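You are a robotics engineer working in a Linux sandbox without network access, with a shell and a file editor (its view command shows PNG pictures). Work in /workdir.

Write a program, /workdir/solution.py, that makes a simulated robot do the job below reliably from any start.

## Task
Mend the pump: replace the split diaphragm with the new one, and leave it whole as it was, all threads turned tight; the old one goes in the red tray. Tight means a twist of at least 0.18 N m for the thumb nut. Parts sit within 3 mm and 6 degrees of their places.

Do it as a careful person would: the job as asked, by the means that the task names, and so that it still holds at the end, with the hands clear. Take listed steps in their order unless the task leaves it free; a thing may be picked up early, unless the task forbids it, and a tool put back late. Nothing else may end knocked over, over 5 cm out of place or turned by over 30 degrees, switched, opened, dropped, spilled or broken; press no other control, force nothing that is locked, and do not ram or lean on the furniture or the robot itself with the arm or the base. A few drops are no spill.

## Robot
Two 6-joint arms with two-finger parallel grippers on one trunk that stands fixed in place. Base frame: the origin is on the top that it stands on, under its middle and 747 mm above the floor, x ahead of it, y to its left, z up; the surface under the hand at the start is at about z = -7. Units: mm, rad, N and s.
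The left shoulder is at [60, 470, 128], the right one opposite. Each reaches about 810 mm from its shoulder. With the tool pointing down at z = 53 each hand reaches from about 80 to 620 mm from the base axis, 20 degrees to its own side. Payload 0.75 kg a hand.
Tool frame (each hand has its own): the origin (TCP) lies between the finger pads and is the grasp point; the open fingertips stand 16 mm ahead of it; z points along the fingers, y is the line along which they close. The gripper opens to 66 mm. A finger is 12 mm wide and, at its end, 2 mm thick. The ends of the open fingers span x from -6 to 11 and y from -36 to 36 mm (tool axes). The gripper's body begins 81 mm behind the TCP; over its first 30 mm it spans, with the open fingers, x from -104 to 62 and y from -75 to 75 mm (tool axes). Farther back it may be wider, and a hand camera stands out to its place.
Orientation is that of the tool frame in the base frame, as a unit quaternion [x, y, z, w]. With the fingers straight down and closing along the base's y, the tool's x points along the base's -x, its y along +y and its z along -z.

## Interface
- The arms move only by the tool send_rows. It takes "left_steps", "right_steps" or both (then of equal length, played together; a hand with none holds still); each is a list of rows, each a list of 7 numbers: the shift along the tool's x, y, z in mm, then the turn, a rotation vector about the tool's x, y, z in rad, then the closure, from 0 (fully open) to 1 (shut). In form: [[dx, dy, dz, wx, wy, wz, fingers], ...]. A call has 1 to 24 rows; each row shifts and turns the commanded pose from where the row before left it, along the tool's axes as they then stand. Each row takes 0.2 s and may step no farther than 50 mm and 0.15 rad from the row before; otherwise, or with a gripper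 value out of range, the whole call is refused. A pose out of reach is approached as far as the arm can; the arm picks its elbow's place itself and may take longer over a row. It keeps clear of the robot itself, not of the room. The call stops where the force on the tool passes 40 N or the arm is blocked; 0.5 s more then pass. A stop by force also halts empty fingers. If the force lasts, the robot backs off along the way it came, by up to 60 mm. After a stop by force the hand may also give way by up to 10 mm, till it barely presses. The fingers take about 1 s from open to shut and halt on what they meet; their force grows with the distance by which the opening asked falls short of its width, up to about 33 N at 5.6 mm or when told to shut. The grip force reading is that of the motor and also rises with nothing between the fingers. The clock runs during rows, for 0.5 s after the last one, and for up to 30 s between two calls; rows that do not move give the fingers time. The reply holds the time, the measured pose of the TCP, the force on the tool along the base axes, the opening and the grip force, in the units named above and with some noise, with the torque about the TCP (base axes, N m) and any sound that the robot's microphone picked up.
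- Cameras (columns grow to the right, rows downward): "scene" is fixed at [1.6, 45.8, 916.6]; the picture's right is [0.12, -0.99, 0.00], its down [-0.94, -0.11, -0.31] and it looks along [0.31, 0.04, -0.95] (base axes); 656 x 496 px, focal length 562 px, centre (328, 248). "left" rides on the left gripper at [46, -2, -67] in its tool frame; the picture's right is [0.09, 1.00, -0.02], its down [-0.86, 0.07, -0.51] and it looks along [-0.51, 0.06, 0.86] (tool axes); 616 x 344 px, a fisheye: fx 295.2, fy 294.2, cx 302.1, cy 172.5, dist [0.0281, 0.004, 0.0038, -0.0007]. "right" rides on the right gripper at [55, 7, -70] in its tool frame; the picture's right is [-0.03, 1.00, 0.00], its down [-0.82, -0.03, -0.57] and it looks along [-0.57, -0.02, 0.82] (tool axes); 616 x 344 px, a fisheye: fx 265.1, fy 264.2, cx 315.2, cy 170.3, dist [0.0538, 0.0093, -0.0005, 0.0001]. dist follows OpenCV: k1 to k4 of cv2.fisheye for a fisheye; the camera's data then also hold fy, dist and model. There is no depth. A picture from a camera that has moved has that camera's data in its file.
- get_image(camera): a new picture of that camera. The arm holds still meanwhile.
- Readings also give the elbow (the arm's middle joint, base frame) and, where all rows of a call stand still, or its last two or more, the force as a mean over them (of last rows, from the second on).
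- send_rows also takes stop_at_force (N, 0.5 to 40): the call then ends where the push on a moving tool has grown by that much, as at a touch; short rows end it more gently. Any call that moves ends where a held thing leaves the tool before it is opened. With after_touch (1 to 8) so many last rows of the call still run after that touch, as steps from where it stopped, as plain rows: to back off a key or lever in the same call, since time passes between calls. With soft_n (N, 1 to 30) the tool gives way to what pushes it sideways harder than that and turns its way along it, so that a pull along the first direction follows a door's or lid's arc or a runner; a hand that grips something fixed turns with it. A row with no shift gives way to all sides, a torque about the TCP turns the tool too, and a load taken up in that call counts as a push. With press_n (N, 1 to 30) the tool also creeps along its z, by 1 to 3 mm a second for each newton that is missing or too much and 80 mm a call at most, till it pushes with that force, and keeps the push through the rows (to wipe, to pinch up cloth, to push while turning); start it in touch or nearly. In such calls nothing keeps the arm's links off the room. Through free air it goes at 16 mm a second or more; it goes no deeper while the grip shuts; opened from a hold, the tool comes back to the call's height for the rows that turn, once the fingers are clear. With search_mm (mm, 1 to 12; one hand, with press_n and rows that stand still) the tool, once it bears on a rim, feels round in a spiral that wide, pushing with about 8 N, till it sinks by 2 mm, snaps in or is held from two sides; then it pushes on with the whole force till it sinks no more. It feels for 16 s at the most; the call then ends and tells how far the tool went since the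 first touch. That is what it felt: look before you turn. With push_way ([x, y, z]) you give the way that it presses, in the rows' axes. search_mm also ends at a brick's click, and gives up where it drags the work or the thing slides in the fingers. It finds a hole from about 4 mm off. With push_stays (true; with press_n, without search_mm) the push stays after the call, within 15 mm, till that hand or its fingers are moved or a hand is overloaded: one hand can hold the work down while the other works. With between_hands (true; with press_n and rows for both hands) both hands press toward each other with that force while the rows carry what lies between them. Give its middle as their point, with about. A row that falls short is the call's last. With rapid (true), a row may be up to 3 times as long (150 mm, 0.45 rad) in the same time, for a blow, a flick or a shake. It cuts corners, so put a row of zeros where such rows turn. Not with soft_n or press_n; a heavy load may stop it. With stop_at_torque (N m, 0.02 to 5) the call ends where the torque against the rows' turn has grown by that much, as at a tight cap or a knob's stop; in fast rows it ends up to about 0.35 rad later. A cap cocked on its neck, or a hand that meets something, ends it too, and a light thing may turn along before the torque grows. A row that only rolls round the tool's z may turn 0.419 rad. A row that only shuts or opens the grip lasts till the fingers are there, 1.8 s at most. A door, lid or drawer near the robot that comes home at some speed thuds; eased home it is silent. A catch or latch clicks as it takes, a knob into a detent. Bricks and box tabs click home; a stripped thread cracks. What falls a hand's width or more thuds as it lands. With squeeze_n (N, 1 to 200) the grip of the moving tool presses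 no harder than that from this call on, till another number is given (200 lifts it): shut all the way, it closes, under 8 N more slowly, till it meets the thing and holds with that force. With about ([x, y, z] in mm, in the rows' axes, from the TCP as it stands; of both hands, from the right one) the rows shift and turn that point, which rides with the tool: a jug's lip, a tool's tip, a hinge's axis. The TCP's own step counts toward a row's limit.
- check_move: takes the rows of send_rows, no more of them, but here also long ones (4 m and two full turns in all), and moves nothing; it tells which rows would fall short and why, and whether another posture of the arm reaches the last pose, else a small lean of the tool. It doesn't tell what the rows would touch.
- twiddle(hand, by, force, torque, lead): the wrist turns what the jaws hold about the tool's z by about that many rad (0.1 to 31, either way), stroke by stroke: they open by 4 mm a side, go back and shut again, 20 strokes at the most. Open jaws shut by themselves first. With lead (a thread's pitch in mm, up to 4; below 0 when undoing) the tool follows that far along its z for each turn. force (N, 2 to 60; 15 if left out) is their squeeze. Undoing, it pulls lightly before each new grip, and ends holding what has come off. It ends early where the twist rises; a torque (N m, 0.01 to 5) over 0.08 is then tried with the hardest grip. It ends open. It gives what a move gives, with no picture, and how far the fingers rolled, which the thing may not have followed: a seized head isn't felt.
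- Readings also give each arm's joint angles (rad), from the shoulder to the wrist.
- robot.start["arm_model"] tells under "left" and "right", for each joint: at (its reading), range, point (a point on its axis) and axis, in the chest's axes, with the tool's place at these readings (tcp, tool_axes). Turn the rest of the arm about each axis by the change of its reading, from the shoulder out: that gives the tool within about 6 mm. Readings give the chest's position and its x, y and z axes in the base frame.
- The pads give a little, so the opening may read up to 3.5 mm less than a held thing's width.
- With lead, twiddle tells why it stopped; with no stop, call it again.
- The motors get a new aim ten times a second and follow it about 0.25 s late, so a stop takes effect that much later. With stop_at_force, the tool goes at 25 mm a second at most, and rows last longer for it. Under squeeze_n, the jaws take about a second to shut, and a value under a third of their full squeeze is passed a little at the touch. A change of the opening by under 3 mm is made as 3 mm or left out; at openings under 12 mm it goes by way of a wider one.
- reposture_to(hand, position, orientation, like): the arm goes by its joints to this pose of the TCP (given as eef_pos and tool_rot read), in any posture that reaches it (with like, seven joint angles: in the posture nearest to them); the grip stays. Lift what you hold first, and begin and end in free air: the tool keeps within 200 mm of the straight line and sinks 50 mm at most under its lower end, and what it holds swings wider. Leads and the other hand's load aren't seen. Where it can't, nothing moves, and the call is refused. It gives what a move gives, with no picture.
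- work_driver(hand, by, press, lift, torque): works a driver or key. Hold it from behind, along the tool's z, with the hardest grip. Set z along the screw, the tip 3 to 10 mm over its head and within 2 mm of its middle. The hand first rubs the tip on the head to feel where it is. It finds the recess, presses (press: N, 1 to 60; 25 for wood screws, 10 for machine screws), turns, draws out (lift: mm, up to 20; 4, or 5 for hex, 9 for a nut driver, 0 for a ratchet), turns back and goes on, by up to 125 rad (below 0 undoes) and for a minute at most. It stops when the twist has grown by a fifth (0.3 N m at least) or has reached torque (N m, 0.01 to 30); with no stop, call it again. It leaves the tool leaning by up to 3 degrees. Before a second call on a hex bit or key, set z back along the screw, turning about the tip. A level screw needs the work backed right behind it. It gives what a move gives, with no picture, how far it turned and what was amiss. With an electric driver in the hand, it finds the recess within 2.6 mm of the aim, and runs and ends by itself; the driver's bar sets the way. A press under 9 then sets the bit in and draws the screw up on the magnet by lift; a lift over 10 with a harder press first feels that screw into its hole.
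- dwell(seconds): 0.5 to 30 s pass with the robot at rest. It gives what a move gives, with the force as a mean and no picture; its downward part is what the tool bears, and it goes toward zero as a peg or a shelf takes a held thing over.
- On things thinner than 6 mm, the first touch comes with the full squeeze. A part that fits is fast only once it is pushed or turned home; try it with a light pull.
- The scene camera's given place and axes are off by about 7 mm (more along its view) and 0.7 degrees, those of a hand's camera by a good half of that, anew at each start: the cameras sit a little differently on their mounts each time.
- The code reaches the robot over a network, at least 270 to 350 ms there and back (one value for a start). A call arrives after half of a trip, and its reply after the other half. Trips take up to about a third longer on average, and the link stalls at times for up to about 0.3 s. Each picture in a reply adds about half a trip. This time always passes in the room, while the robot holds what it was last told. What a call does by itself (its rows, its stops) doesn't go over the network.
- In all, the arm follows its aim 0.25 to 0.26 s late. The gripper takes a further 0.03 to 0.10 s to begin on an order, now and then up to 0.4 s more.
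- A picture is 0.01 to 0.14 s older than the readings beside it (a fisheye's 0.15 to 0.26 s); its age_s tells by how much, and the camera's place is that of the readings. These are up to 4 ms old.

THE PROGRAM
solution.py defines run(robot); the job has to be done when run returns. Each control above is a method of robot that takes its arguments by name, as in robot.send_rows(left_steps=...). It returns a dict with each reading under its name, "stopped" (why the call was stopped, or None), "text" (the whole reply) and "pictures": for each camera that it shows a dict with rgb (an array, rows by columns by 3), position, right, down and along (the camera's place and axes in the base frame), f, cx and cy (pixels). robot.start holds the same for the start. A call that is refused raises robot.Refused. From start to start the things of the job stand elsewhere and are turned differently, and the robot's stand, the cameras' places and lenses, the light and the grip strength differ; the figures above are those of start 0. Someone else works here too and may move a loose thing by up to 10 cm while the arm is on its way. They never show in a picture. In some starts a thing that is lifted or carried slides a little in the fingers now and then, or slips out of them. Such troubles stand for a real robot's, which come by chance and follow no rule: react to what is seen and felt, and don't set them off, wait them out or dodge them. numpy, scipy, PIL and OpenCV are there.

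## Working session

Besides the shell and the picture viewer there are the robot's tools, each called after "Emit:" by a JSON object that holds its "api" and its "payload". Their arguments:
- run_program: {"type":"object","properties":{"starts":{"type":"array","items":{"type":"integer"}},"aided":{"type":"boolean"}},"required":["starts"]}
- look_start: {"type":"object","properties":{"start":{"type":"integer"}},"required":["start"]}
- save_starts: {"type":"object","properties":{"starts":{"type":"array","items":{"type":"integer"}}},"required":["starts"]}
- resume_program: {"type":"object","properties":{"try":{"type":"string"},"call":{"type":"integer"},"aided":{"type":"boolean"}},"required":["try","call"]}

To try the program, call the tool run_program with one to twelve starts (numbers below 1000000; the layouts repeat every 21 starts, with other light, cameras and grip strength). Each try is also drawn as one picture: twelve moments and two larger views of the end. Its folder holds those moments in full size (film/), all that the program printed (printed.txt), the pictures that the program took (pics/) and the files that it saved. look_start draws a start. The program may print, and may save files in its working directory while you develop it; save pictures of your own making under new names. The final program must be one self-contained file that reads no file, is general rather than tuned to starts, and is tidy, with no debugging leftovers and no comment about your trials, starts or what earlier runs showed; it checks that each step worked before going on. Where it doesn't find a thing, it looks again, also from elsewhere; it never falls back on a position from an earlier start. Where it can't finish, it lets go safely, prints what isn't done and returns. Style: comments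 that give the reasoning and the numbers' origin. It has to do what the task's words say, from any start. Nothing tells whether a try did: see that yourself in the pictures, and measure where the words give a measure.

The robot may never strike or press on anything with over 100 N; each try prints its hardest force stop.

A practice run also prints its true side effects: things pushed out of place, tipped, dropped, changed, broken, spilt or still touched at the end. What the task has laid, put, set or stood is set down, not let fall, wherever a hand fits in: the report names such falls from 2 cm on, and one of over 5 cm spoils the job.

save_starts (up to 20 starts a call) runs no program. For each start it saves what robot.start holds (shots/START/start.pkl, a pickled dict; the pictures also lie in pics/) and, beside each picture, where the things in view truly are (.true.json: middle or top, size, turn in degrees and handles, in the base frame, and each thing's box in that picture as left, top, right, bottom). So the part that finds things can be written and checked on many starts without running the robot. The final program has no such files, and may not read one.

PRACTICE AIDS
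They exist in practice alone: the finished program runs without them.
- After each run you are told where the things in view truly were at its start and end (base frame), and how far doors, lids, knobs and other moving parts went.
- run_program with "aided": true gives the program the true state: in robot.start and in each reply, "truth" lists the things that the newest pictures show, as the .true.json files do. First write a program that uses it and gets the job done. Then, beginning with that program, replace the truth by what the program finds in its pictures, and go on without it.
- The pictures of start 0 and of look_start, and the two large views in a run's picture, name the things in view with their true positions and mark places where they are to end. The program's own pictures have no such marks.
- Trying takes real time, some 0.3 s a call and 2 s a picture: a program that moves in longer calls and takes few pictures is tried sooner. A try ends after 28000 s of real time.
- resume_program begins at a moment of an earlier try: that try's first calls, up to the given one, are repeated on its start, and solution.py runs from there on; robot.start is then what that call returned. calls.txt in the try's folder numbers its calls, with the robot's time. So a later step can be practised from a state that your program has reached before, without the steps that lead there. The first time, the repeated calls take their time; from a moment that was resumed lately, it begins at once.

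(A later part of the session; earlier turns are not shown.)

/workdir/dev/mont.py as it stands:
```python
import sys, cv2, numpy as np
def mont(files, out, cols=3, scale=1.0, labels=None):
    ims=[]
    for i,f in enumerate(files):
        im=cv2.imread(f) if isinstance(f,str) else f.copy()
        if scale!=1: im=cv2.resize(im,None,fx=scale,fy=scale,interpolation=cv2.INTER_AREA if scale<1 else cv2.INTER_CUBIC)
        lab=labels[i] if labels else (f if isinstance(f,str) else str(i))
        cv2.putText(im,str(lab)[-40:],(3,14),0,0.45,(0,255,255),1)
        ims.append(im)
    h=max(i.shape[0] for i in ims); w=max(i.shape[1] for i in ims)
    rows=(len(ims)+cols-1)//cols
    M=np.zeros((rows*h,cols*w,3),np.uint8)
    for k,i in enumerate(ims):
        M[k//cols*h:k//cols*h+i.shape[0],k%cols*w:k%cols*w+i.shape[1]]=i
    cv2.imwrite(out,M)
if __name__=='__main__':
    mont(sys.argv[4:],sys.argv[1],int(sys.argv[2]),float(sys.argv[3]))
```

```bash
cd /workdir && sed -n 331,620p src/70_job.py
```

```text
        worker.back_off()
        self.end_hold(worker.other)

    def unscrew(self, name):
        if name in self.world.on("pump"):
            hand = self.fitter(name)
            self.approach(hand, name)
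            # A turn more than the thread is long; past its end the nut just spins.
            _, grip = self.spin(hand, name, 2 * np.pi * (THREAD / PITCH + 1))
            hand.lift(name, grip)
            hand.set_down(self.parking(name, [hand]))

    def tighten(self, name):
        """Pulls a seated nut tight. The fingers slip at 0.25 to 0.42 N m, so the thread can't strip."""
        worker, grasp = self.hold_for(name, WRENCH / 2)
        most = 0.0
        for _ in range(3):
            worker.pinch(name)
            gone = 0.0
            while gone < WRENCH - 0.05 and most < TIGHT:
                worker.roll(-0.1, speed=0.05)
                gone, most = gone + 0.1, max(most, worker.twist)
            worker.open(worker.opening_for(name))
            if most >= TIGHT:
                break
            worker.roll(gone)
            worker.watch(name)
            worker.settle(self.world.pose(name) @ grasp, side=1.0)
        worker.back_off()
        self.end_hold(worker.other)
        log("tight", most)  #DEV
        if most < 0.25:
            raise Failed(f"the {name} does not come tight")

    # ------------------------------------------------------------ taking off and putting on

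    def fitter(self, name):
        return self.nearest(self.world.seat(name)[:3, 3])

    def take_off(self, name):
        if name in self.world.on("pump"):
            if name in HOLDS:
                hand, grasp = self.hold_for(name)
                hand.lift(name, hand.take_hold(name, grasp))
                self.end_hold(hand.other)
            else:
                hand = self.fitter(name)
                self.pick(hand, name)
            if name != "old diaphragm":
                hand.set_down(self.parking(name, {hand, self.fitter(name)}))

    def look_inside(self):
        """Only with the cover off does it show which end of the pump is which."""
        world, hand = self.world, self.fitter("lever")
        hand.open()

        def turn_round():
            for name in ("pump", "cover"):
                world.lay(name, world.pose(name) @ at(yaw=np.pi), 2)

        def share(picture, turn):
            memory = world.remember()
            if turn:
                turn_round()
            found = sum(world.see(picture, name) for name in ("pump", "keeper", "lever"))
            world.recall(memory)
            return found

        for picture in hand.views(carry(world.pose("pump"), [0, 0, DECK]), (220, 200, 240)):
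            lead = share(picture, True) - share(picture, False)
            if lead > 0.6:
                turn_round()
                self.found_at = self.found_at @ at(yaw=np.pi)
            if abs(lead) > 0.6:
                return
        world.lost.add("pump")
        raise Failed("the pump's works are not to be seen")

    def throw_out(self, name="old diaphragm"):
        world = self.world
        self.find("tray")
        places = [world.pose("tray") @ at(x, y, 4) for x in (0, -18, 18) for y in (0, -10, 10)]
        hand = next((hand for hand in self.hands if hand.load), None)
        if hand and hand.choose_place(places) is None:
            hand.set_down(self.parking(name, self.hands))
        if not (hand and hand.load):
            hand = self.nearest(places[0][:3, 3])
            self.fetch(hand, name, places[0])
        hand.other.rest()
        hand.set_down(places, "tray")

    def line_up(self, hand, name, yaw, offset):
        """Brings the load to hover just over its pins, by what the camera shows of both."""
        world, part = self.world, PARTS[name]
        entry = at(*np.r_[part.seat[:2], part.entry] * world.size + [*offset, 0], yaw)
        for tries in (2, 3, 3, 3):
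            q = hand.joints_for(world.pose("pump") @ entry @ inv(hand.grip(name)))
            q = q - HOVER * hand.downward(q)
            holes = carry(hand.grip(name), np.outer(part.holes, [world.size, 0, 0]))
            if tries > 2 and hand.is_at(q, holes, 0.6):
                return
            hand.home_in(q, holes, 0.5, tries)
            picture = hand.look()
            hand.check_load(picture)
            if name != "cover":                           # that hides the pump
                world.recognise(picture, "pump", enough=0.55)

    def insert(self, hand, name):
        """Gets the load started on its pins."""
        world, part = self.world, PARTS[name]
        yaws = ALL_ROUND if part.is_round else np.zeros(1)
        poses = turned(world.seat(name), yaws) @ inv(hand.grip(name))
        rating = hand.rate(poses, hand.opening_for(name), ())
        if name in STUDS:                                 # start where the wrist has most of a turn left
            rating = np.where(rating > -np.inf, -abs(hand.solve(poses)[0] @ hand.rolling - 2.5), rating)
        else:                                             # the camera sees most looking along the pump
            rating += 2 * np.cos(yaws)
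        if rating.max() == -np.inf:
            raise Failed(f"the {hand.side} hand can't bring the {name} to its place")
        yaw = yaws[rating.argmax()]

        def over(height):
            return world.pose("pump") @ at(*np.r_[part.seat[:2], height] * world.size, yaw) @ inv(hand.grip(name))

        if name == "cover":
            self.find("pump", enough=0.55)
        hand.go(hand.within_reach(over(STUD_TOP + MARGIN)))
        if name == "cover":
            hand.check_load(hand.look())
        else:
            hand.watch("pump")
        hand.move(over(part.entry + 8), step=8)
        for offset in PROBES:
            self.line_up(hand, name, yaw, offset)
            log("probe", offset, world.in_pump(name))  #DEV
            hand.sink(world.size * (world.in_pump(name)[2] - part.entry) + 5)
            if name in STUDS and world.in_pump(name)[2] > part.entry - 2.5:
                hand.press(3)                             # turning under a light push, it finds the stud
                hand.roll(-3.0, speed=0.24)
                hand.press(0)
            log("sunk", world.in_pump(name) - [0, 0, part.entry])  #DEV
            if name in ("new diaphragm", "keeper") or world.in_pump(name)[2] < part.entry - 2.5:
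                return over
            hand.sink(-8)
            hand.move(over(part.entry + 8))
            world.loosen("pump", shift=0.4, turn=0.003)
        raise Failed(f"the {name} does not go over its pins")

    def seat(self, hand, name, **doubt):
        self.world.put(name, "pump", at(*PARTS[name].seat), **doubt)
        self.world.loosen("pump", shift=1.5, turn=0.015)
        hand.press(0)
        hand.open(hand.opening_for(name))
        hand.back_off(60)

    def bring(self, name):
        """Fetches a part and starts it on its pins."""
        hand = self.fitter(name)
        hand.other.rest()
        if name == "cover" or name in STUDS:              # these hide their studs, so look beforehand
            hand.open()
            for x in STUDS.values() if name == "cover" else [STUDS[name]]:
                for picture in hand.views(carry(self.world.pose("pump"), [0.7 * x, 0, ROOF]), (140, 140), slant=0.3):
                    if self.world.recognise(picture, "pump") and name in STUDS:
                        self.world.see(picture, "pump")
        self.fetch(hand, name, self.world.seat(name))
        return hand, self.insert(hand, name)

    def slide_on(self, name):
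        hand, over = self.bring(name)
        hand.move(over(PARTS[name].seat[2] + 1), step=3, learn=0)
        hand.touch_down(6)
        log("down", self.world.in_pump(name))  #DEV
        if self.world.in_pump(name)[2] > PARTS[name].seat[2] + 2.5:
            raise Failed(f"the {name} does not go all the way down")
        self.seat(hand, name, shift=0.5, turn=0.008)

    def snap_on(self, name):
        world = self.world

        def pushed_home(hand, forces):
            for force in forces:
                if "snap" not in hand.heard:
                    hand.press(force)
            return "snap" in hand.heard

        hand = self.fitter(name)
        hand.heard = ""
        if name not in world.on("pump"):
            hand, _ = self.bring(name)
            world.put(name, "pump", at(*PARTS[name].seat))
            pushed_home(hand, (5, 10, 15))
            self.seat(hand, name, shift=0.1)
        if "snap" not in hand.heard:
            # The pads slide before a tight one snaps, so the tips push on its top, astride any stem.
            top, width = (13.5, 0) if name == "keeper" else (10.4, 13)
            grasps = at(z=top + 10 - PARTS[name].tips) @ self.grasps(name)
            hand.reach_for(name, grasps[hand.rate(world.pose(name) @ grasps, width, [name]).argmax()], width)
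            hand.touch_down(12)
            snapped = pushed_home(hand, (10, 18, 24, 29))
            proud = (carry(hand.pose, [0, 0, TIP]) - world.pose(name)[:3, 3])[2] - top * world.size
            hand.back_off(60)
            world.loosen("pump", shift=1.5, turn=0.015)
            if not snapped and proud > 1.5:
                raise Failed(f"the {name} does not snap home")

    def screw_on(self, name):
        world = self.world
        if name in world.on("pump"):
            hand = self.fitter(name)
            self.approach(hand, name)
        else:
            hand, _ = self.bring(name)
            world.put(name, "pump", at(STUDS[name], 0, ROOF + THREAD))
            world.loosen("pump", shift=1.5, turn=0.015)
        most = 2 * np.pi * (THREAD / PITCH + 3)
        gone, _ = self.spin(hand, name, -most, speed=0.24, stop_at_torque=0.08)
        hand.open(hand.opening_for(name))
        hand.back_off()
        if gone > most:
            raise Failed(f"the {name} does not run down its thread")

    # ------------------------------------------------------------ the whole

    def steps(self):
        return [("find the things", self.survey),
                ("get both hands to the pump", self.get_ready),
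                *((f"slacken the {name}", partial(self.slacken, name)) for name in STUDS),
                *((f"take the {name} off", partial(self.unscrew, name)) for name in STUDS),
                ("take the cover off", partial(self.take_off, "cover")),
                ("look into the pump", self.look_inside),
                *((f"take the {name} out", partial(self.take_off, name)) for name in ("keeper", "lever", "old diaphragm")),
                ("put the old diaphragm in the tray", self.throw_out),
                ("fit the new diaphragm", partial(self.snap_on, "new diaphragm")),
                ("fit the lever", partial(self.slide_on, "lever")),
                ("fit the keeper", partial(self.snap_on, "keeper")),
                ("fit the cover", partial(self.slide_on, "cover")),
                *((f"run the {name} down", partial(self.screw_on, name)) for name in STUDS),
                *((f"tighten the {name}", partial(self.tighten, name)) for name in STUDS),
                ("put the pump back", self.put_back)]

    def free_hands(self):
        """After a mishap: lets go of what is fast, sets down what is loose, and draws back."""
        for hand in sorted(self.hands, key=lambda hand: hand.pressing):
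            if hand.load:
                hand.draw_clear()
            elif not hand.is_resting:
                if hand.closure == 1 and not hand.pressing:
                    hand.open(hand.width + PLAY)
                hand.back_off(60)
        for hand in sorted(self.hands, key=lambda hand: bool(hand.load)):
            if hand.load:
                hand.set_down(self.parking(hand.load, [hand]))

    def attempt(self, step):
        """Does a step, starting it afresh after each mishap. Returns what stopped it, if anything."""
        trouble = None
        for _ in range(5):
            try:
                if trouble:
                    self.free_hands()
                for name in sorted(self.world.lost & set(PARTS)):
                    self.find(name)
                step()
                return None
            except (Failed, self.robot.Refused) as error:
                trouble = error
                log("FAILED", error)  #DEV
        return trouble

    def work(self, steps):
        for i, (title, step) in enumerate(steps):
            log("step", self, title)  #DEV
            trouble = self.attempt(step)
            if trouble:
                print(f"Could not {title}: {trouble}.")
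                print("Not done:", "; ".join(title for title, _ in steps[i:]))
                self.attempt(self.free_hands)
                break
        else:
            print("The pump is mended, both nuts are tight, and the old diaphragm is in the tray.")
        for hand in self.hands:
            self.attempt(hand.rest)


def run(robot):
    job = Job(robot)
    job.work(job.steps())
```

```bash
cd /workdir && ls dev && cat dev/build.py dev/ed.py dev/s.sh dev/l.sh && cat dev/devlog.py 2>/dev/null; cat dev/dry.py dev/dryall.sh
```

```text
an1.py
an10.py
an11.py
an12.py
an13.py
an14.py
an15.py
an16.py
an17.py
an18.py
an19.py
an2.py
an20.py
an21.py
an22.py
an3.py
an4.py
an5.py
an6.py
an7.py
an8.py
an9.py
build.py
cam0.py
dry.py
dryall.sh
e1.py
e2.py
e3.py
ed.py
ev.py
fake.py
hooks.py
kin.pkl
kin0.py
l.sh
lay.py
lib.py
lib2.py
mont.py
plot.py
pres.py
s.sh
t1.py
t2.py
t3.py
t4.py
import sys,glob,re
src=''.join(open(f).read() for f in sorted(glob.glob('/workdir/src/*.py')))
if len(sys.argv)>1:
    src+='\n'+open('/workdir/dev/hooks.py').read()+''.join(open(f).read() if f.endswith('.py') else f+'\n' for f in sys.argv[1:])
else:
    src=''.join(l for l in src.splitlines(True) if '#DEV' not in l).rstrip()+'\n'
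compile(src,'solution.py','exec')
open('/workdir/solution.py','w').write(src)
import glob
def rep(old,new,count=1):
    hits=[(f,open(f).read()) for f in sorted(glob.glob('/workdir/src/*.py'))]
    n=sum(s.count(old) for f,s in hits); assert n==count,(n,old)
    for f,s in hits:
        if old in s: open(f,'w').write(s.replace(old,new))
def between(a,b,new):
    "replace from a up to (not including) b"
    hits=[(f,open(f).read()) for f in sorted(glob.glob('/workdir/src/*.py')) if a in open(f).read()]
    assert len(hits)==1 and hits[0][1].count(a)==1,(len(hits),a); f,s=hits[0]; i=s.index(a); j=s.index(b,i+1) if b else len(s)
    open(f,'w').write(s[:i]+new+s[j:])
#!/bin/bash
# summary of a run
for d in /workdir/runs/$1*; do echo "== $d"; grep -E "## |FAILED|# (team|tight|sunk|down)|heard" $d/out.txt | sed -E 's/ F \[.*(\[.heard)/ \1/' | cut -c1-150; done
#!/bin/bash
# log lines lo..hi of a run
awk -v a=$2 -v b=$3 '$1>=a && $1<=b' /workdir/runs/$1/out.txt | grep -vE "${4:-  miss|# gap|settle}" | sed -E 's/ tilt 0 yaw.*//; s/ tilt 0.0//; s/ s [01]\.[0-9]+//; s/ in table //; s/..stops so far.*//' | cut -c1-165
# kinematic dry run: perfect arm, perfect vision
from lib2 import *
import lib2
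class R:
    class Refused(Exception): pass
def setup(k,shift=None):
    d=sorted(glob.glob(f'/workdir/runs/03[12]_start{k}'))[-1]; L=load(d+'/log.pkl'); r=R(); r.start=L[0][2]
    for x in (r.start,L[-1][2]):
        for p in x['pictures'].values(): p['rgb']=cv2.imdecode(p['rgb'],1)
    job=Job(r); job.look_inside=lambda:0
    def ov():
        p=Picture(L[-1][2],'scene'); p.joints={k:np.array(L[-1][2][k+'_joint angles'] if k+'_joint angles' in L[-1][2] else L[-2][2][k+'_joint angles'])[JOINTS] for k in ('left','right')}; return p
    job.overview=ov
    T={t['name']:t for x in L for t in x[2].get('truth') or [] if 'centre' in t}
    if 'pump cover' in T: job.world.x[job.world.where['size']]=T['pump cover']['size'][0]/160
    return job
STAT={'rows':0,'pics':0}
def setq(a,q): a.q=a.aim=np.array(q); a.read=a.chain(a.q)[0]
def play(a,path,learn=0): STAT['rows']+=len(path)+6; setq(a,path[-1])
def look(a):
    STAT['pics']+=1
def opn(a,width=WIDEST):
    a.closure=1-width/WIDEST; a.width=width
def pinch(a,name): a.closure=1; a.width=PARTS[name].across*a.world.size
def roll(a,angle,speed=0,**o):
    setq(a,a.q+angle*a.rolling); a.twist=.4; STAT['n']=STAT.get('n',0)+abs(angle)*bool(o); st=STAT['n']>30
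    assert abs(a.q[5])<a.limits[5,1],'roll limit'
    if st: STAT['n']=0
    return {'stopped':st}
def press(a,f): a.pressing=f>0; a.heard+='snap'*(f>17)
for n,f in dict(play=play,look=look,open=opn,pinch=pinch,roll=roll,press=press,touch_down=lambda a,m:True).items(): setattr(Hand,n,f)
World.see=lambda *a:1.0; World.see_fingers=lambda *a:True; World.recognise=lambda *a,**k:True
def go(k,seed=0):
    job=setup(k); t=time.time(); out=[]; STAT.update(rows=0,pics=0)
    def lg(kind,*a):
        if kind=='team' and sys._getframe(2).f_code.co_name=='hold_for': out.append(f"{a[0][:1]}:{a[1][0]}{a[3]:.0f}/{a[2]:.0f}")
        if kind=='move pump': out.append(f'MOVE{a[0].round()}{a[1]:.0f}')
    lib2.log=lg
    for i,(title,step) in enumerate(job.steps()):
        try: step()
        except Failed as e:
            import traceback; out.append(f"FAIL {title}: {e} "+'<'.join(f.name for f in traceback.extract_tb(e.__traceback__)[:0:-1])); break
        if i==0:
            if seed:
                g=np.random.default_rng(seed*100+k); w=job.world; P=w.pose('pump')
                while 1:
                    a=g.uniform(0,6.3); w.lay('pump',at(*g.uniform(40,100)*np.array([np.cos(a),np.sin(a)]))@P@at(yaw=g.uniform(-.5,.5)),1)
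                    if w.distance(carry(w.pose('pump'),[[x,0,10] for x in range(-60,61,20)]),['tray','leaflet','stand','new diaphragm']).min()>45: break
            P=job.world.pose('pump'); out.append(f"{P[:2,3].round()} {np.degrees(heading(P)):.0f}")
    print(k,*out,STAT['rows']//5,STAT['pics'],'%.0fs'%(time.time()-t),flush=True); return job
if __name__=='__main__':
    for k in eval(sys.argv[1]): go(k,int(sys.argv[2]) if len(sys.argv)>2 else 0)
cd /workdir/dev; export OMP_NUM_THREADS=1 OPENBLAS_NUM_THREADS=1; (timeout 570 python3 dry.py "list($1)[::2]" $2 > /tmp/d0 2>&1 & timeout 570 python3 dry.py "list($1)[1::2]" $2 > /tmp/d1 2>&1; wait); cat /tmp/d0 /tmp/d1
```

```bash
cd /workdir && cat dev/hooks.py && cat dev/lib2.py && nproc && free -g | head -2
```

```text
# ======== development harness
import pickle, os, sys, time, itertools, json
np.set_printoptions(precision=1, suppress=True, linewidth=220)
MAXFAIL=4; STOP=None; RESUME=None
class Logger:
    def __init__(s,robot,n=0):
        s._r=robot; s.Refused=robot.Refused; s.start=robot.start; s._f=open('log.pkl','wb'); s.n=n; s._put('start',{},robot.start); s.truth=robot.start.get('truth'); s.fails=0; s.clock=0
        global LOG,OUT; LOG=s; OUT=open('out.txt','w',buffering=1); os.makedirs('ov',exist_ok=True); s.pic=None
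    def _put(s,n,kw,r):
        r=dict(r,n=s.n); r['pictures']={c:dict(p,rgb=None) for c,p in r.get('pictures',{}).items()}
        pickle.dump((n,kw,r),s._f); s._f.flush()
    def note(s,**kw): pickle.dump(('note',kw,{'pictures':{},'n':s.n}),s._f); s._f.flush()
    def __getattr__(s,n):
        if n.startswith('_'): raise AttributeError(n)
        def f(**kw):
            flush_pic()
            r=getattr(s._r,n)(**kw); s.n+=1; s._put(n,kw,r); s.truth=r.get('truth') or s.truth; s.clock=r.get('clock',s.clock); return r
        return f
def say(*a): print(LOG.n,*a,file=OUT)
def extra(r):
    return [l for l in r['text'].split('\n') if not l.startswith(('clock','left_','right_','chest','left joints allow','right joints allow','stops so far'))]
def world_state(w):
    return dict(x=w.x.copy(),doubt=w.doubt.copy(),where=dict(w.where),lost=set(w.lost),scene_error=w.scene_error.copy(),things={k:(next((n for n,v in globals().items() if v is t.shape),t.shape.solids),t.scaled,t.parent,t.anchor) for k,t in w.things.items()},
      arms={k:{a:b for a,b in vars(v).items() if a not in('robot','world')} for k,v in w.arms.items()})
def world_from(d,robot=None):
    w=World(); w.x,w.doubt,w.where,w.lost,w.scene_error=d['x'].copy(),d['doubt'].copy(),dict(d['where']),set(d['lost']),d['scene_error'].copy()
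    for k,(sh,sc,pa,an) in d['things'].items(): w.things[k]=Thing(globals()[sh] if isinstance(sh,str) else Shape(sh),sc,pa,an)
    for k,v in d['arms'].items():
        a=w.arms[k]=Hand.__new__(Hand); vars(a).update(v); a.robot,a.world=robot,w
    return w
def overlay(p,k=2):
    im=cv2.resize((255*(p.rgb[...,::-1]/255)**0.75).astype(np.uint8),None,fx=k,fy=k,interpolation=cv2.INTER_CUBIC)
    for ed in p.fits:
        for a,s,kn in zip(ed['uv'],ed['sup'],ed['known']): cv2.circle(im,tuple(np.round((a+.5)*k-.5).astype(int)),1,((0,255,0) if kn else (255,255,0)) if s>0.3 else (0,0,255) if kn else (255,0,255),-1)
    return im
def flush_pic():
    p=LOG.pic
    if p is not None:
        cv2.imwrite(f'ov/{p.n:04d}.jpg',overlay(p),[1,88]); LOG.pic=None; LOG.note(after=world_state(WORLD))
KEY={'pump':'air pump','cover':'pump cover','near':'thumb nut','far':'thumb nut','new':'new diaphragm','old':'split diaphragm','tray':'red tray','keeper':'arm keeper','lever':'magnet arm'}
def truth_err(name):
    c=[t for t in (LOG.truth or []) if t['name']==KEY.get(name.split()[0]) and 'centre' in t]
    if not c: return ''
    T=WORLD.pose(name); so=WORLD.things[name].shape.solids; s=WORLD.scale(name)
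    m=carry(T,s*np.array([-6 if name=='pump' else ((so[:,1]-so[:,3]).min()+(so[:,1]+so[:,3]).max())/2,0,(so[:,6].max()+(0 if name=='pump' else so[:,5].min()))/2]))
    t=min(c,key=lambda t:np.linalg.norm(m-t['centre'])); return f"| err {m-t['centre']} tilt {t['tilt']} yaw {t['yaw']}"
class Halt(BaseException): pass
def log(kind,*a):
    if kind=='picture': a[0].fits=[]; a[0].n=LOG.n; LOG.pic=a[0]; LOG.note(before=world_state(WORLD))
    elif kind=='see':
        p,name,share=a; t=''
        if name in WORLD.things:
            T=WORLD.pose(name); par=WORLD.things[name].parent; rel=inv(WORLD.pose(par))@T
            t=f"at {T[:3,3]} yaw {np.degrees(heading(T)):.1f} tilt {np.degrees(np.arccos(min(1,T[2,2]))):.1f} in {par} {rel[:3,3]/(WORLD.size if par=='pump' else 1) if par!='table' else ''} s {WORLD.size:.3f} {truth_err(name)}"
        say(f"   see {name} {share:.2f} |u| {np.linalg.norm(p.fits[-1]['u']) if p.fits else 0:.1f}",t)
    elif kind=='call':
        arm,kw,r=a; f=sys._getframe(2); st=[]
        while f and f.f_code.co_name!='attempt': st.append(f.f_code.co_name); f=f.f_back
        say(f"{r['clock']}s {arm.side[0]}",'<'.join([x for x in st if x not in('send','play')][:2]),len(kw[arm.side+'_steps']),arm.pose[:3,3],'F',arm.force,'Mz',arm.twist,'w',arm.width,r['stopped'] or '',extra(r) or '')
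    elif kind=='move':
        arm,q=a; say('      miss',(arm.chain(arm.q)[0]-arm.chain(q)[0])[:3,3],'dq',1000*(arm.q-q),'bias',1000*arm.bias,'q',np.round(arm.q,2).tolist())
    elif kind=='step':
        job,title=a; i=[t for t,_ in job.steps()].index(title); flush_pic()
        pickle.dump((LOG.n,i,world_state(WORLD),{k:v for k,v in vars(job).items() if k not in('robot','world','hands')}),open(f'ck_{i}.pkl','wb'))
        say('## STEP',i,title,'t',LOG.clock,'cpu %.0f'%time.process_time()); print('step',i,'call',LOG.n,'t',LOG.clock) if 0 else 0
        if STOP==i: raise Halt
    else:
        say('#',kind,*[round(float(x),2) if isinstance(x,(float,np.floating)) else x for x in a])
        if kind=='FAILED':
            print(LOG.n,*a); LOG.fails+=1
            if LOG.fails>=MAXFAIL: raise Halt
def run(robot):
    global WORLD
    if robot.start['clock']>0:
        import glob
        def off(f):
            try: A=pickle.load(open(f,'rb'))[2]['arms']; return round(sum(np.abs(A[s]['read'][:3,3]-robot.start[s+'_eef_pos']).sum() for s in A),1)
            except Exception: return 1e9
        f=min(sorted(glob.glob('/workdir/runs/*/ck_*.pkl'),key=os.path.getmtime)[-1500:],key=off); print('resume',f[14:],off(f))
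        n,i,d,v=pickle.load(open(f,'rb')); robot=Logger(robot,n); job=Job.__new__(Job); vars(job).update(v)
        job.robot,job.world=robot,world_from(d,robot); job.hands=list(job.world.arms.values())
    else: job,i=Job(Logger(robot)),0
    WORLD=job.world
    try: job.work(job.steps()[i:])
    except Halt: print('halted')
    finally: flush_pic(); say('## END t',LOG.clock,'cpu %.0f'%time.process_time())
import sys,glob; sys.path.insert(0,'/workdir/dev')
from mont import mont
for f in sorted(glob.glob('/workdir/src/*.py'))+['/workdir/dev/hooks.py']: exec(compile(open(f).read(),f,'exec'))
np.set_printoptions(precision=2,suppress=True,linewidth=200)
SHOW=set()
def log(k,*a):
    if k in SHOW: print('  #',k,*[round(float(x),2) if isinstance(x,(float,np.floating)) else x for x in a if not isinstance(x,Picture)])
def load(f):
    out=[]; f=open(f,'rb')
    while True:
        try: out.append(pickle.load(f))
        except Exception: return out
def views(run,lo=0,hi=1e9,which='after'):
    d=glob.glob(f'/workdir/runs/{run}*')[0] if not os.path.exists(f'/workdir/runs/{run}') else f'/workdir/runs/{run}'; out={}; p=None
    L=load(d+'/log.pkl'); files=iter(sorted((f for f in glob.glob(d+'/pics/*.png') if not os.path.basename(f).startswith('000_')),key=lambda f:int(os.path.basename(f).split('_')[0]))[-sum(x[0]=='get_image' for x in L):])
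    for n,kw,r in L:
        if n=='get_image':
            c=kw['camera']; p=None; file=next(files); assert file.endswith(c+'.png')
            if lo<=r['n']<=hi:
                r['pictures'][c]['rgb']=cv2.imread(file)[...,::-1]
                p=out[r['n']]=Picture(r,c); p.truth=r.get('truth'); p.n=r['n']; p.fits=[]
        elif n=='note' and p is not None:
            for k in ('before','after'):
                if k in kw: setattr(p,k,kw[k])
    for p in out.values():
        p.w=world_from(getattr(p,which,p.before))
        p.joints={k:a.q for k,a in p.w.arms.items()}
    return out
def draw(p,w=None,names=None):
    w=w or p.w; p.fits=[]; N=list(w.things); sc=[w.in_view(p,n) for n in N]
    for n in names or [n for n in N if n not in('stand','leaflet')]:
        try: e=visible_edges(p,sc,N.index(n),w.hidden_by_arms(p)); p.fits.append(dict(e,sup=np.ones(len(e['uv']))))
        except Exception: pass
    return overlay(p)
def ck(run,i):
    n,i,d,v=pickle.load(open(f'/workdir/runs/{run}/ck_{i}.pkl','rb')); job=Job.__new__(Job); vars(job).update(v); job.world=world_from(d); job.hands=list(job.world.arms.values()); return job
def things(w):
    for n in w.things: T=w.pose(n); print(' ',n,w.things[n].parent,T[:3,3].round(1),np.degrees(heading(T)).round())
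2
               total        used        free      shared  buff/cache   available
Mem:               3           0           3           0           0           3
```

```bash
cd /workdir && bash dev/s.sh 042 | head -220
```

```text
== /workdir/runs/042_start22
0 ## STEP 0 find the things t 0 cpu 0
24 ## STEP 1 get both hands to the pump t 55.3 cpu 12
25 # team far nut right 15.0 26.65 0.0 0.3 [-58.7  -0.   72.6]
25 # team near nut left 14.98 26.07 0.0 0.3 [58.7 -0.  72.6]
25 # team keeper left 19.69 26.53 0.3 0.55 [25.5  0.  46.8]
25 # team old diaphragm left 18.77 26.77 0.3 0.8 [43.1  0.  48. ]
65 ## STEP 2 slacken the near nut t 144.2 cpu 25
65 # team near nut left 14.99 35.08 0.0 0.3 [58.7 -0.  72.6]
65 # team near nut left 14.99 35.08 0.0 0.3 [58.7  0.  72.6]
96 ## STEP 3 slacken the far nut t 207.7 cpu 28
96 # team far nut right 14.91 27.42 0.0 0.3 [-58.8   0.   72.7]
96 # team far nut right 14.91 27.42 0.0 0.3 [-58.8   0.   72.7]
123 ## STEP 4 take the near nut off t 265.5 cpu 32
196 ## STEP 5 take the far nut off t 422.2 cpu 34
271 ## STEP 6 take the cover off t 572.1 cpu 36
293 ## STEP 7 look into the pump t 616.7 cpu 37
296 ## STEP 8 take the keeper out t 623.3 cpu 37
296 # team keeper left 19.7 22.37 0.3 0.55 [ 3.9  0.  41.3]
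296 # team keeper left 19.7 22.37 0.3 0.55 [ 3.9  0.  41.3]
318 678.9s l move<lift 7 [159.8  98.   68.6] ['heard: pop']
333 ## STEP 9 take the lever out t 707.8 cpu 47
358 ## STEP 10 take the old diaphragm out t 753.7 cpu 48
358 # team old diaphragm left 18.76 26.82 0.3 0.8 [43.2  0.  48. ]
358 # team old diaphragm left 18.76 26.82 0.3 0.8 [43.2  0.  48. ]
377 803.4s l move<lift 7 [197.6  89.9  59.7] ['heard: pop']
381 ## STEP 11 put the old diaphragm in the tray t 810.9 cpu 58
393 ## STEP 12 fit the new diaphragm t 840.4 cpu 59
416 # sunk [-9.2  0.3 -1.9]
418 889.9s l press<pushed_home 5 [204.5  81.9  46.5] ['heard: snap']
421 ## STEP 13 fit the lever t 896.1 cpu 60
439 # sunk [-8.8  0.8 -4.1]
441 # down [-9.   0.4 33.4]
444 ## STEP 14 fit the keeper t 937.0 cpu 61
465 # sunk [-44.5  -0.1  -2.8]
468 978.8s l press<pushed_home 5 [167.8 102.   57.2] ['heard: snap']
471 ## STEP 15 fit the cover t 984.7 cpu 61
506 # sunk [-0.2  0.5 -4.6]
508 # down [-0.6 -0.4 12.4]
511 ## STEP 16 run the near nut down t 1058.6 cpu 63
544 # sunk [-69.2   3.4  -5.2]
587 ## STEP 17 run the far nut down t 1230.1 cpu 65
615 # sunk [67.6  0.5 -5.6]
657 # FAILED the pump has moved
673 ## STEP 18 tighten the near nut t 1417.4 cpu 67
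673 # team near nut left 14.87 28.2 0.0 0.3 [58.8 -0.  72.7]
673 # team near nut left 14.87 28.2 0.0 0.3 [58.8 -0.  72.7]
707 # tight 0.37
707 ## STEP 19 tighten the far nut t 1487.5 cpu 70
707 # team far nut right 13.68 27.5 0.0 0.55 [-58.8   0.   72.7]
707 # team far nut right 13.68 27.5 0.0 0.55 [-58.8  -0.   72.7]
739 # tight 0.4
739 ## STEP 20 put the pump back t 1553.0 cpu 73
763 ## END t 1599.8 cpu 74
== /workdir/runs/042_start3
0 ## STEP 0 find the things t 0 cpu 0
25 ## STEP 1 get both hands to the pump t 50.9 cpu 10
25 # team far nut right 14.27 27.65 0.0 0.55 [-56.5   0.   69.8]
25 # team near nut left 14.34 26.7 0.0 0.55 [56.5  0.  69.8]
25 # team keeper left 20.13 28.25 0.3 0.55 [24.5 -0.  45. ]
25 # team old diaphragm left 17.65 25.4 0.55 0.8 [-32.1  14.2  11.3]
44 ## STEP 2 slacken the near nut t 99.4 cpu 20
44 # team near nut left 14.37 25.11 0.0 0.55 [56.4  0.  69.7]
44 # team near nut left 14.37 25.11 0.0 0.55 [56.4  0.  69.7]
70 ## STEP 3 slacken the far nut t 154.2 cpu 24
70 # team far nut right 14.28 31.31 0.0 0.55 [-56.4   0.   69.7]
70 # team far nut right 14.28 31.31 0.0 0.55 [-56.4   0.   69.7]
95 ## STEP 4 take the near nut off t 214.9 cpu 27
169 ## STEP 5 take the far nut off t 371.1 cpu 29
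243 ## STEP 6 take the cover off t 519.4 cpu 31
265 ## STEP 7 look into the pump t 560.4 cpu 32
268 ## STEP 8 take the keeper out t 564.7 cpu 32
268 # team keeper left 20.04 28.24 0.3 0.55 [24.5 -0.  44.9]
268 # team keeper left 20.04 28.24 0.3 0.55 [24.5 -0.  44.9]
278 596.4s r press<hold_for 5 [250.1  69.8  55.5] ['heard: pop']
291 621.5s l move<draw_clear 6 [314.3 113.2  89.4] ['heard: pop']
293 # FAILED the right arm was stopped: stopped in row 1 (left hand): the held thing left the tool; the commanded pose is now the measured one
294 # FAILED the keeper slipped out of the fingers
298 ## STEP 9 take the lever out t 633.4 cpu 41
324 ## STEP 10 take the old diaphragm out t 685.2 cpu 42
324 # team old diaphragm left 19.06 25.94 0.3 0.8 [41.4  0.  46.1]
324 # team old diaphragm left 19.06 25.94 0.3 0.8 [41.4  0.  46.1]
329 # FAILED the pump has moved
331 # team old diaphragm left 19.02 27.12 0.3 0.8 [41.4  0.  46. ]
331 # team old diaphragm left 19.02 27.12 0.3 0.8 [41.4  0.  46. ]
357 # FAILED the fingers have missed the old diaphragm
361 # team old diaphragm left 19.01 27.11 0.3 0.8 [41.5  0.  46.1]
361 # team old diaphragm left 19.01 27.11 0.3 0.8 [41.5  0.  46.1]
380 # FAILED the left arm was stopped: stopped in row 3 (left hand): the force on the tool passed its limit at 40 N (the readings are from after the s
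380 ## END t 809.2 cpu 63
== /workdir/runs/042_start4
0 ## STEP 0 find the things t 0 cpu 0
25 ## STEP 1 get both hands to the pump t 52.5 cpu 10
25 # team far nut right 13.49 27.37 0.0 0.3 [-63.1  -0.   78. ]
25 # team near nut left 14.16 29.48 0.0 0.3 [63.1  0.  78. ]
25 # team keeper left 22.59 24.78 0.3 0.55 [ -9.5 -23.2  12.6]
25 # team old diaphragm left 19.71 23.65 0.3 0.55 [46.4 -0.  51.5]
45 ## STEP 2 slacken the near nut t 103.2 cpu 20
45 # team near nut left 14.1 29.06 0.0 0.3 [63.2  0.  78.2]
45 # team near nut left 14.1 29.06 0.0 0.3 [63.2  0.  78.2]
67 ## STEP 3 slacken the far nut t 149.3 cpu 23
67 # team far nut right 13.43 25.92 0.0 0.3 [-63.3  -0.   78.3]
67 # team far nut right 13.43 25.92 0.0 0.3 [-63.3   0.   78.3]
94 ## STEP 4 take the near nut off t 203.1 cpu 26
171 ## STEP 5 take the far nut off t 356.6 cpu 28
259 ## STEP 6 take the cover off t 525.8 cpu 30
282 ## STEP 7 look into the pump t 569.6 cpu 31
285 ## STEP 8 take the keeper out t 573.8 cpu 31
285 # team keeper left 22.56 24.77 0.3 0.55 [ -9.5 -23.3  12.7]
285 # team keeper left 22.56 24.77 0.3 0.55 [ -9.5 -23.3  12.7]
309 637.2s l move<lift 7 [327.8 115.8  61.8] ['heard: pop']
317 # FAILED the left arm was stopped: stopped in row 20 (left hand): the arm was blocked (hand on the other arm); the commanded pose is now the measu
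328 ## STEP 9 take the lever out t 669.7 cpu 45
357 ## STEP 10 take the old diaphragm out t 720.5 cpu 45
357 # team old diaphragm left 20.21 24.18 0.3 0.55 [46.5  0.  51.7]
357 # team old diaphragm left 20.21 24.18 0.3 0.55 [46.5 -0.  51.7]
379 773.8s l move<lift 7 [325.9  80.2  61.8] ['heard: pop', 'stops so far: 1']
383 ## STEP 11 put the old diaphragm in the tray t 781.2 cpu 52
397 ## STEP 12 fit the new diaphragm t 809.8 cpu 53
398 # FAILED the left hand finds no clear way
400 # FAILED the left hand finds no clear way
406 # FAILED the new diaphragm is not where it was
427 # FAILED the fingers have missed the new diaphragm
427 ## END t 881.6 cpu 57
== /workdir/runs/042_start5
0 ## STEP 0 find the things t 0 cpu 0
25 ## STEP 1 get both hands to the pump t 50.9 cpu 10
25 # team far nut right 14.45 34.95 0.0 0.55 [-55.9   0.   69.1]
25 # team near nut left 14.52 27.88 0.0 0.55 [55.9  0.  69.1]
25 # team keeper left 20.12 26.71 0.3 0.55 [24.3  0.  44.6]
25 # team old diaphragm left 17.14 23.06 0.3 0.8 [41.1 -0.  45.7]
45 ## STEP 2 slacken the near nut t 101.2 cpu 20
45 # team near nut left 14.5 27.52 0.0 0.55 [56.   0.  69.2]
45 # team near nut left 14.5 27.52 0.0 0.55 [56.   0.  69.2]
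75 ## STEP 3 slacken the far nut t 158.6 cpu 23
75 # team far nut right 14.4 35.43 0.0 0.55 [-56.   -0.   69.3]
75 # team far nut right 14.4 35.43 0.0 0.55 [-56.   -0.   69.3]
106 ## STEP 4 take the near nut off t 224.4 cpu 26
211 ## STEP 5 take the far nut off t 406.7 cpu 31
284 ## STEP 6 take the cover off t 547.5 cpu 34
305 ## STEP 7 look into the pump t 582.5 cpu 35
308 ## STEP 8 take the keeper out t 586.5 cpu 35
308 # team keeper left 20.27 25.59 0.3 0.55 [24.2 -0.  44.5]
308 # team keeper left 20.27 25.59 0.3 0.55 [24.2 -0.  44.5]
325 626.4s r press<hold_for 5 [344.2  77.4  57.4] ['heard: pop']
349 ## STEP 9 take the lever out t 670.5 cpu 43
374 ## STEP 10 take the old diaphragm out t 719.7 cpu 44
374 # team old diaphragm left 19.11 25.12 0.3 0.8 [41.  -0.  45.6]
374 # team old diaphragm left 19.11 25.12 0.3 0.8 [41.  -0.  45.6]
402 775.2s l move<lift 7 [339.8 120.7  59.2] ['heard: pop']
406 ## STEP 11 put the old diaphragm in the tray t 782.3 cpu 49
419 ## STEP 12 fit the new diaphragm t 811.9 cpu 50
424 # FAILED the new diaphragm has moved
442 # sunk [-9.6 -0.  -3.9]
444 854.0s l press<pushed_home 5 [335.5 113.5  45.9] ['heard: snap']
447 ## STEP 13 fit the lever t 859.8 cpu 51
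478 # sunk [-9.  -0.2 -6. ]
480 # down [-9.5 -0.6 33.3]
483 ## STEP 14 fit the keeper t 927.1 cpu 52
505 # sunk [-45.4  -0.1  -4.6]
508 969.5s l press<pushed_home 5 [331.3 146.6  55.4] ['heard: snap']
511 ## STEP 15 fit the cover t 975.1 cpu 53
543 # sunk [-0.5 -0.3 -5.4]
545 # down [ 0.5 -0.5 11.9]
548 ## STEP 16 run the near nut down t 1041.8 cpu 60
575 # sunk [-68.6  -0.3  -4.9]
620 # FAILED the pump has moved
636 ## STEP 17 run the far nut down t 1234.1 cpu 62
671 # sunk [67.6 -0.8 -4.8]
680 # FAILED the pump has moved
731 ## STEP 18 tighten the near nut t 1432.4 cpu 66
731 # team near nut left 15.79 26.15 0.0 0.3 [55.9 -0.  69.1]
731 # team near nut left 15.79 26.15 0.0 0.3 [55.9 -0.  69.1]
760 # tight 0.35
760 ## STEP 19 tighten the far nut t 1494.8 cpu 68
760 # team far nut right 14.36 26.14 0.0 0.55 [-55.9   0.   69.1]
760 # team far nut right 14.36 26.14 0.0 0.55 [-55.9  -0.   69.1]
790 # tight 0.35
790 ## STEP 20 put the pump back t 1560.3 cpu 71
818 ## END t 1626.0 cpu 72
== /workdir/runs/042_start7
0 ## STEP 0 find the things t 0 cpu 0
25 ## STEP 1 get both hands to the pump t 51.3 cpu 10
25 # team far nut right 14.24 28.58 0.0 0.55 [-56.6   0.   70. ]
25 # team near nut left 15.64 25.02 0.0 0.3 [56.6  0.  70. ]
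25 # team keeper left 20.12 25.3 0.3 0.55 [24.6 -0.  45.1]
25 # team old diaphragm left 19.0 27.4 0.3 0.8 [41.6  0.  46.3]
45 ## STEP 2 slacken the near nut t 101.8 cpu 21
45 # team near nut left 15.64 25.03 0.0 0.3 [56.6  0.  70. ]
45 # team near nut left 15.64 25.03 0.0 0.3 [56.6  0.  70. ]
68 ## STEP 3 slacken the far nut t 155.2 cpu 25
68 # team far nut right 14.28 28.37 0.0 0.55 [-56.5  -0.   69.9]
68 # team far nut right 14.28 28.37 0.0 0.55 [-56.5  -0.   69.9]
97 ## STEP 4 take the near nut off t 223.4 cpu 28
170 ## STEP 5 take the far nut off t 376.0 cpu 31
258 ## STEP 6 take the cover off t 547.5 cpu 32
280 ## STEP 7 look into the pump t 590.7 cpu 33
283 ## STEP 8 take the keeper out t 594.9 cpu 33
283 # team keeper left 20.1 26.98 0.3 0.55 [24.6 -0.  45.2]
283 # team keeper left 20.1 26.98 0.3 0.55 [24.6 -0.  45.2]
301 639.4s r press<hold_for 5 [254.5  32.1  53.4] ['heard: pop', 'stops so far: 1, the hardest at 40 N', 'stopped in row 5 (right hand): the force on 
301 # FAILED the right arm was stopped: stopped in row 5 (right hand): the force on the tool passed its limit at 40 N (the readings are from after the
303 # team keeper left 20.09 26.91 0.3 0.55 [24.6  0.  45.2]
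303 # team keeper left 20.09 26.91 0.3 0.55 [24.6  0.  45.2]
321 682.1s l move<lift 7 [275.4 105.9  58.1] ['heard: pop', 'stops so far: 1, the hardest at 40 N']
335 ## STEP 9 take the lever out t 708.0 cpu 52
346 # FAILED the fingers have missed the lever
356 # FAILED the fingers have missed the lever
366 # FAILED the fingers have missed the lever
375 # FAILED the fingers have missed the lever
375 ## END t 775.1 cpu 53
== /workdir/runs/042_start8
0 ## STEP 0 find the things t 0 cpu 0
24 ## STEP 1 get both hands to the pump t 49.4 cpu 10
25 # team far nut right 15.0 24.1 0.0 0.3 [-55.6   0.   68.8]
25 # team near nut left 15.23 24.29 0.0 0.3 [55.6  0.  68.8]
25 # team keeper left 20.19 27.57 0.3 0.55 [24.2  0.  44.3]
25 # team old diaphragm right 19.11 26.83 0.3 0.8 [40.9  0.  45.4]
66 ## STEP 2 slacken the near nut t 147.1 cpu 21
66 # team near nut left 15.8 24.89 0.0 0.3 [55.7  0.  68.9]
```

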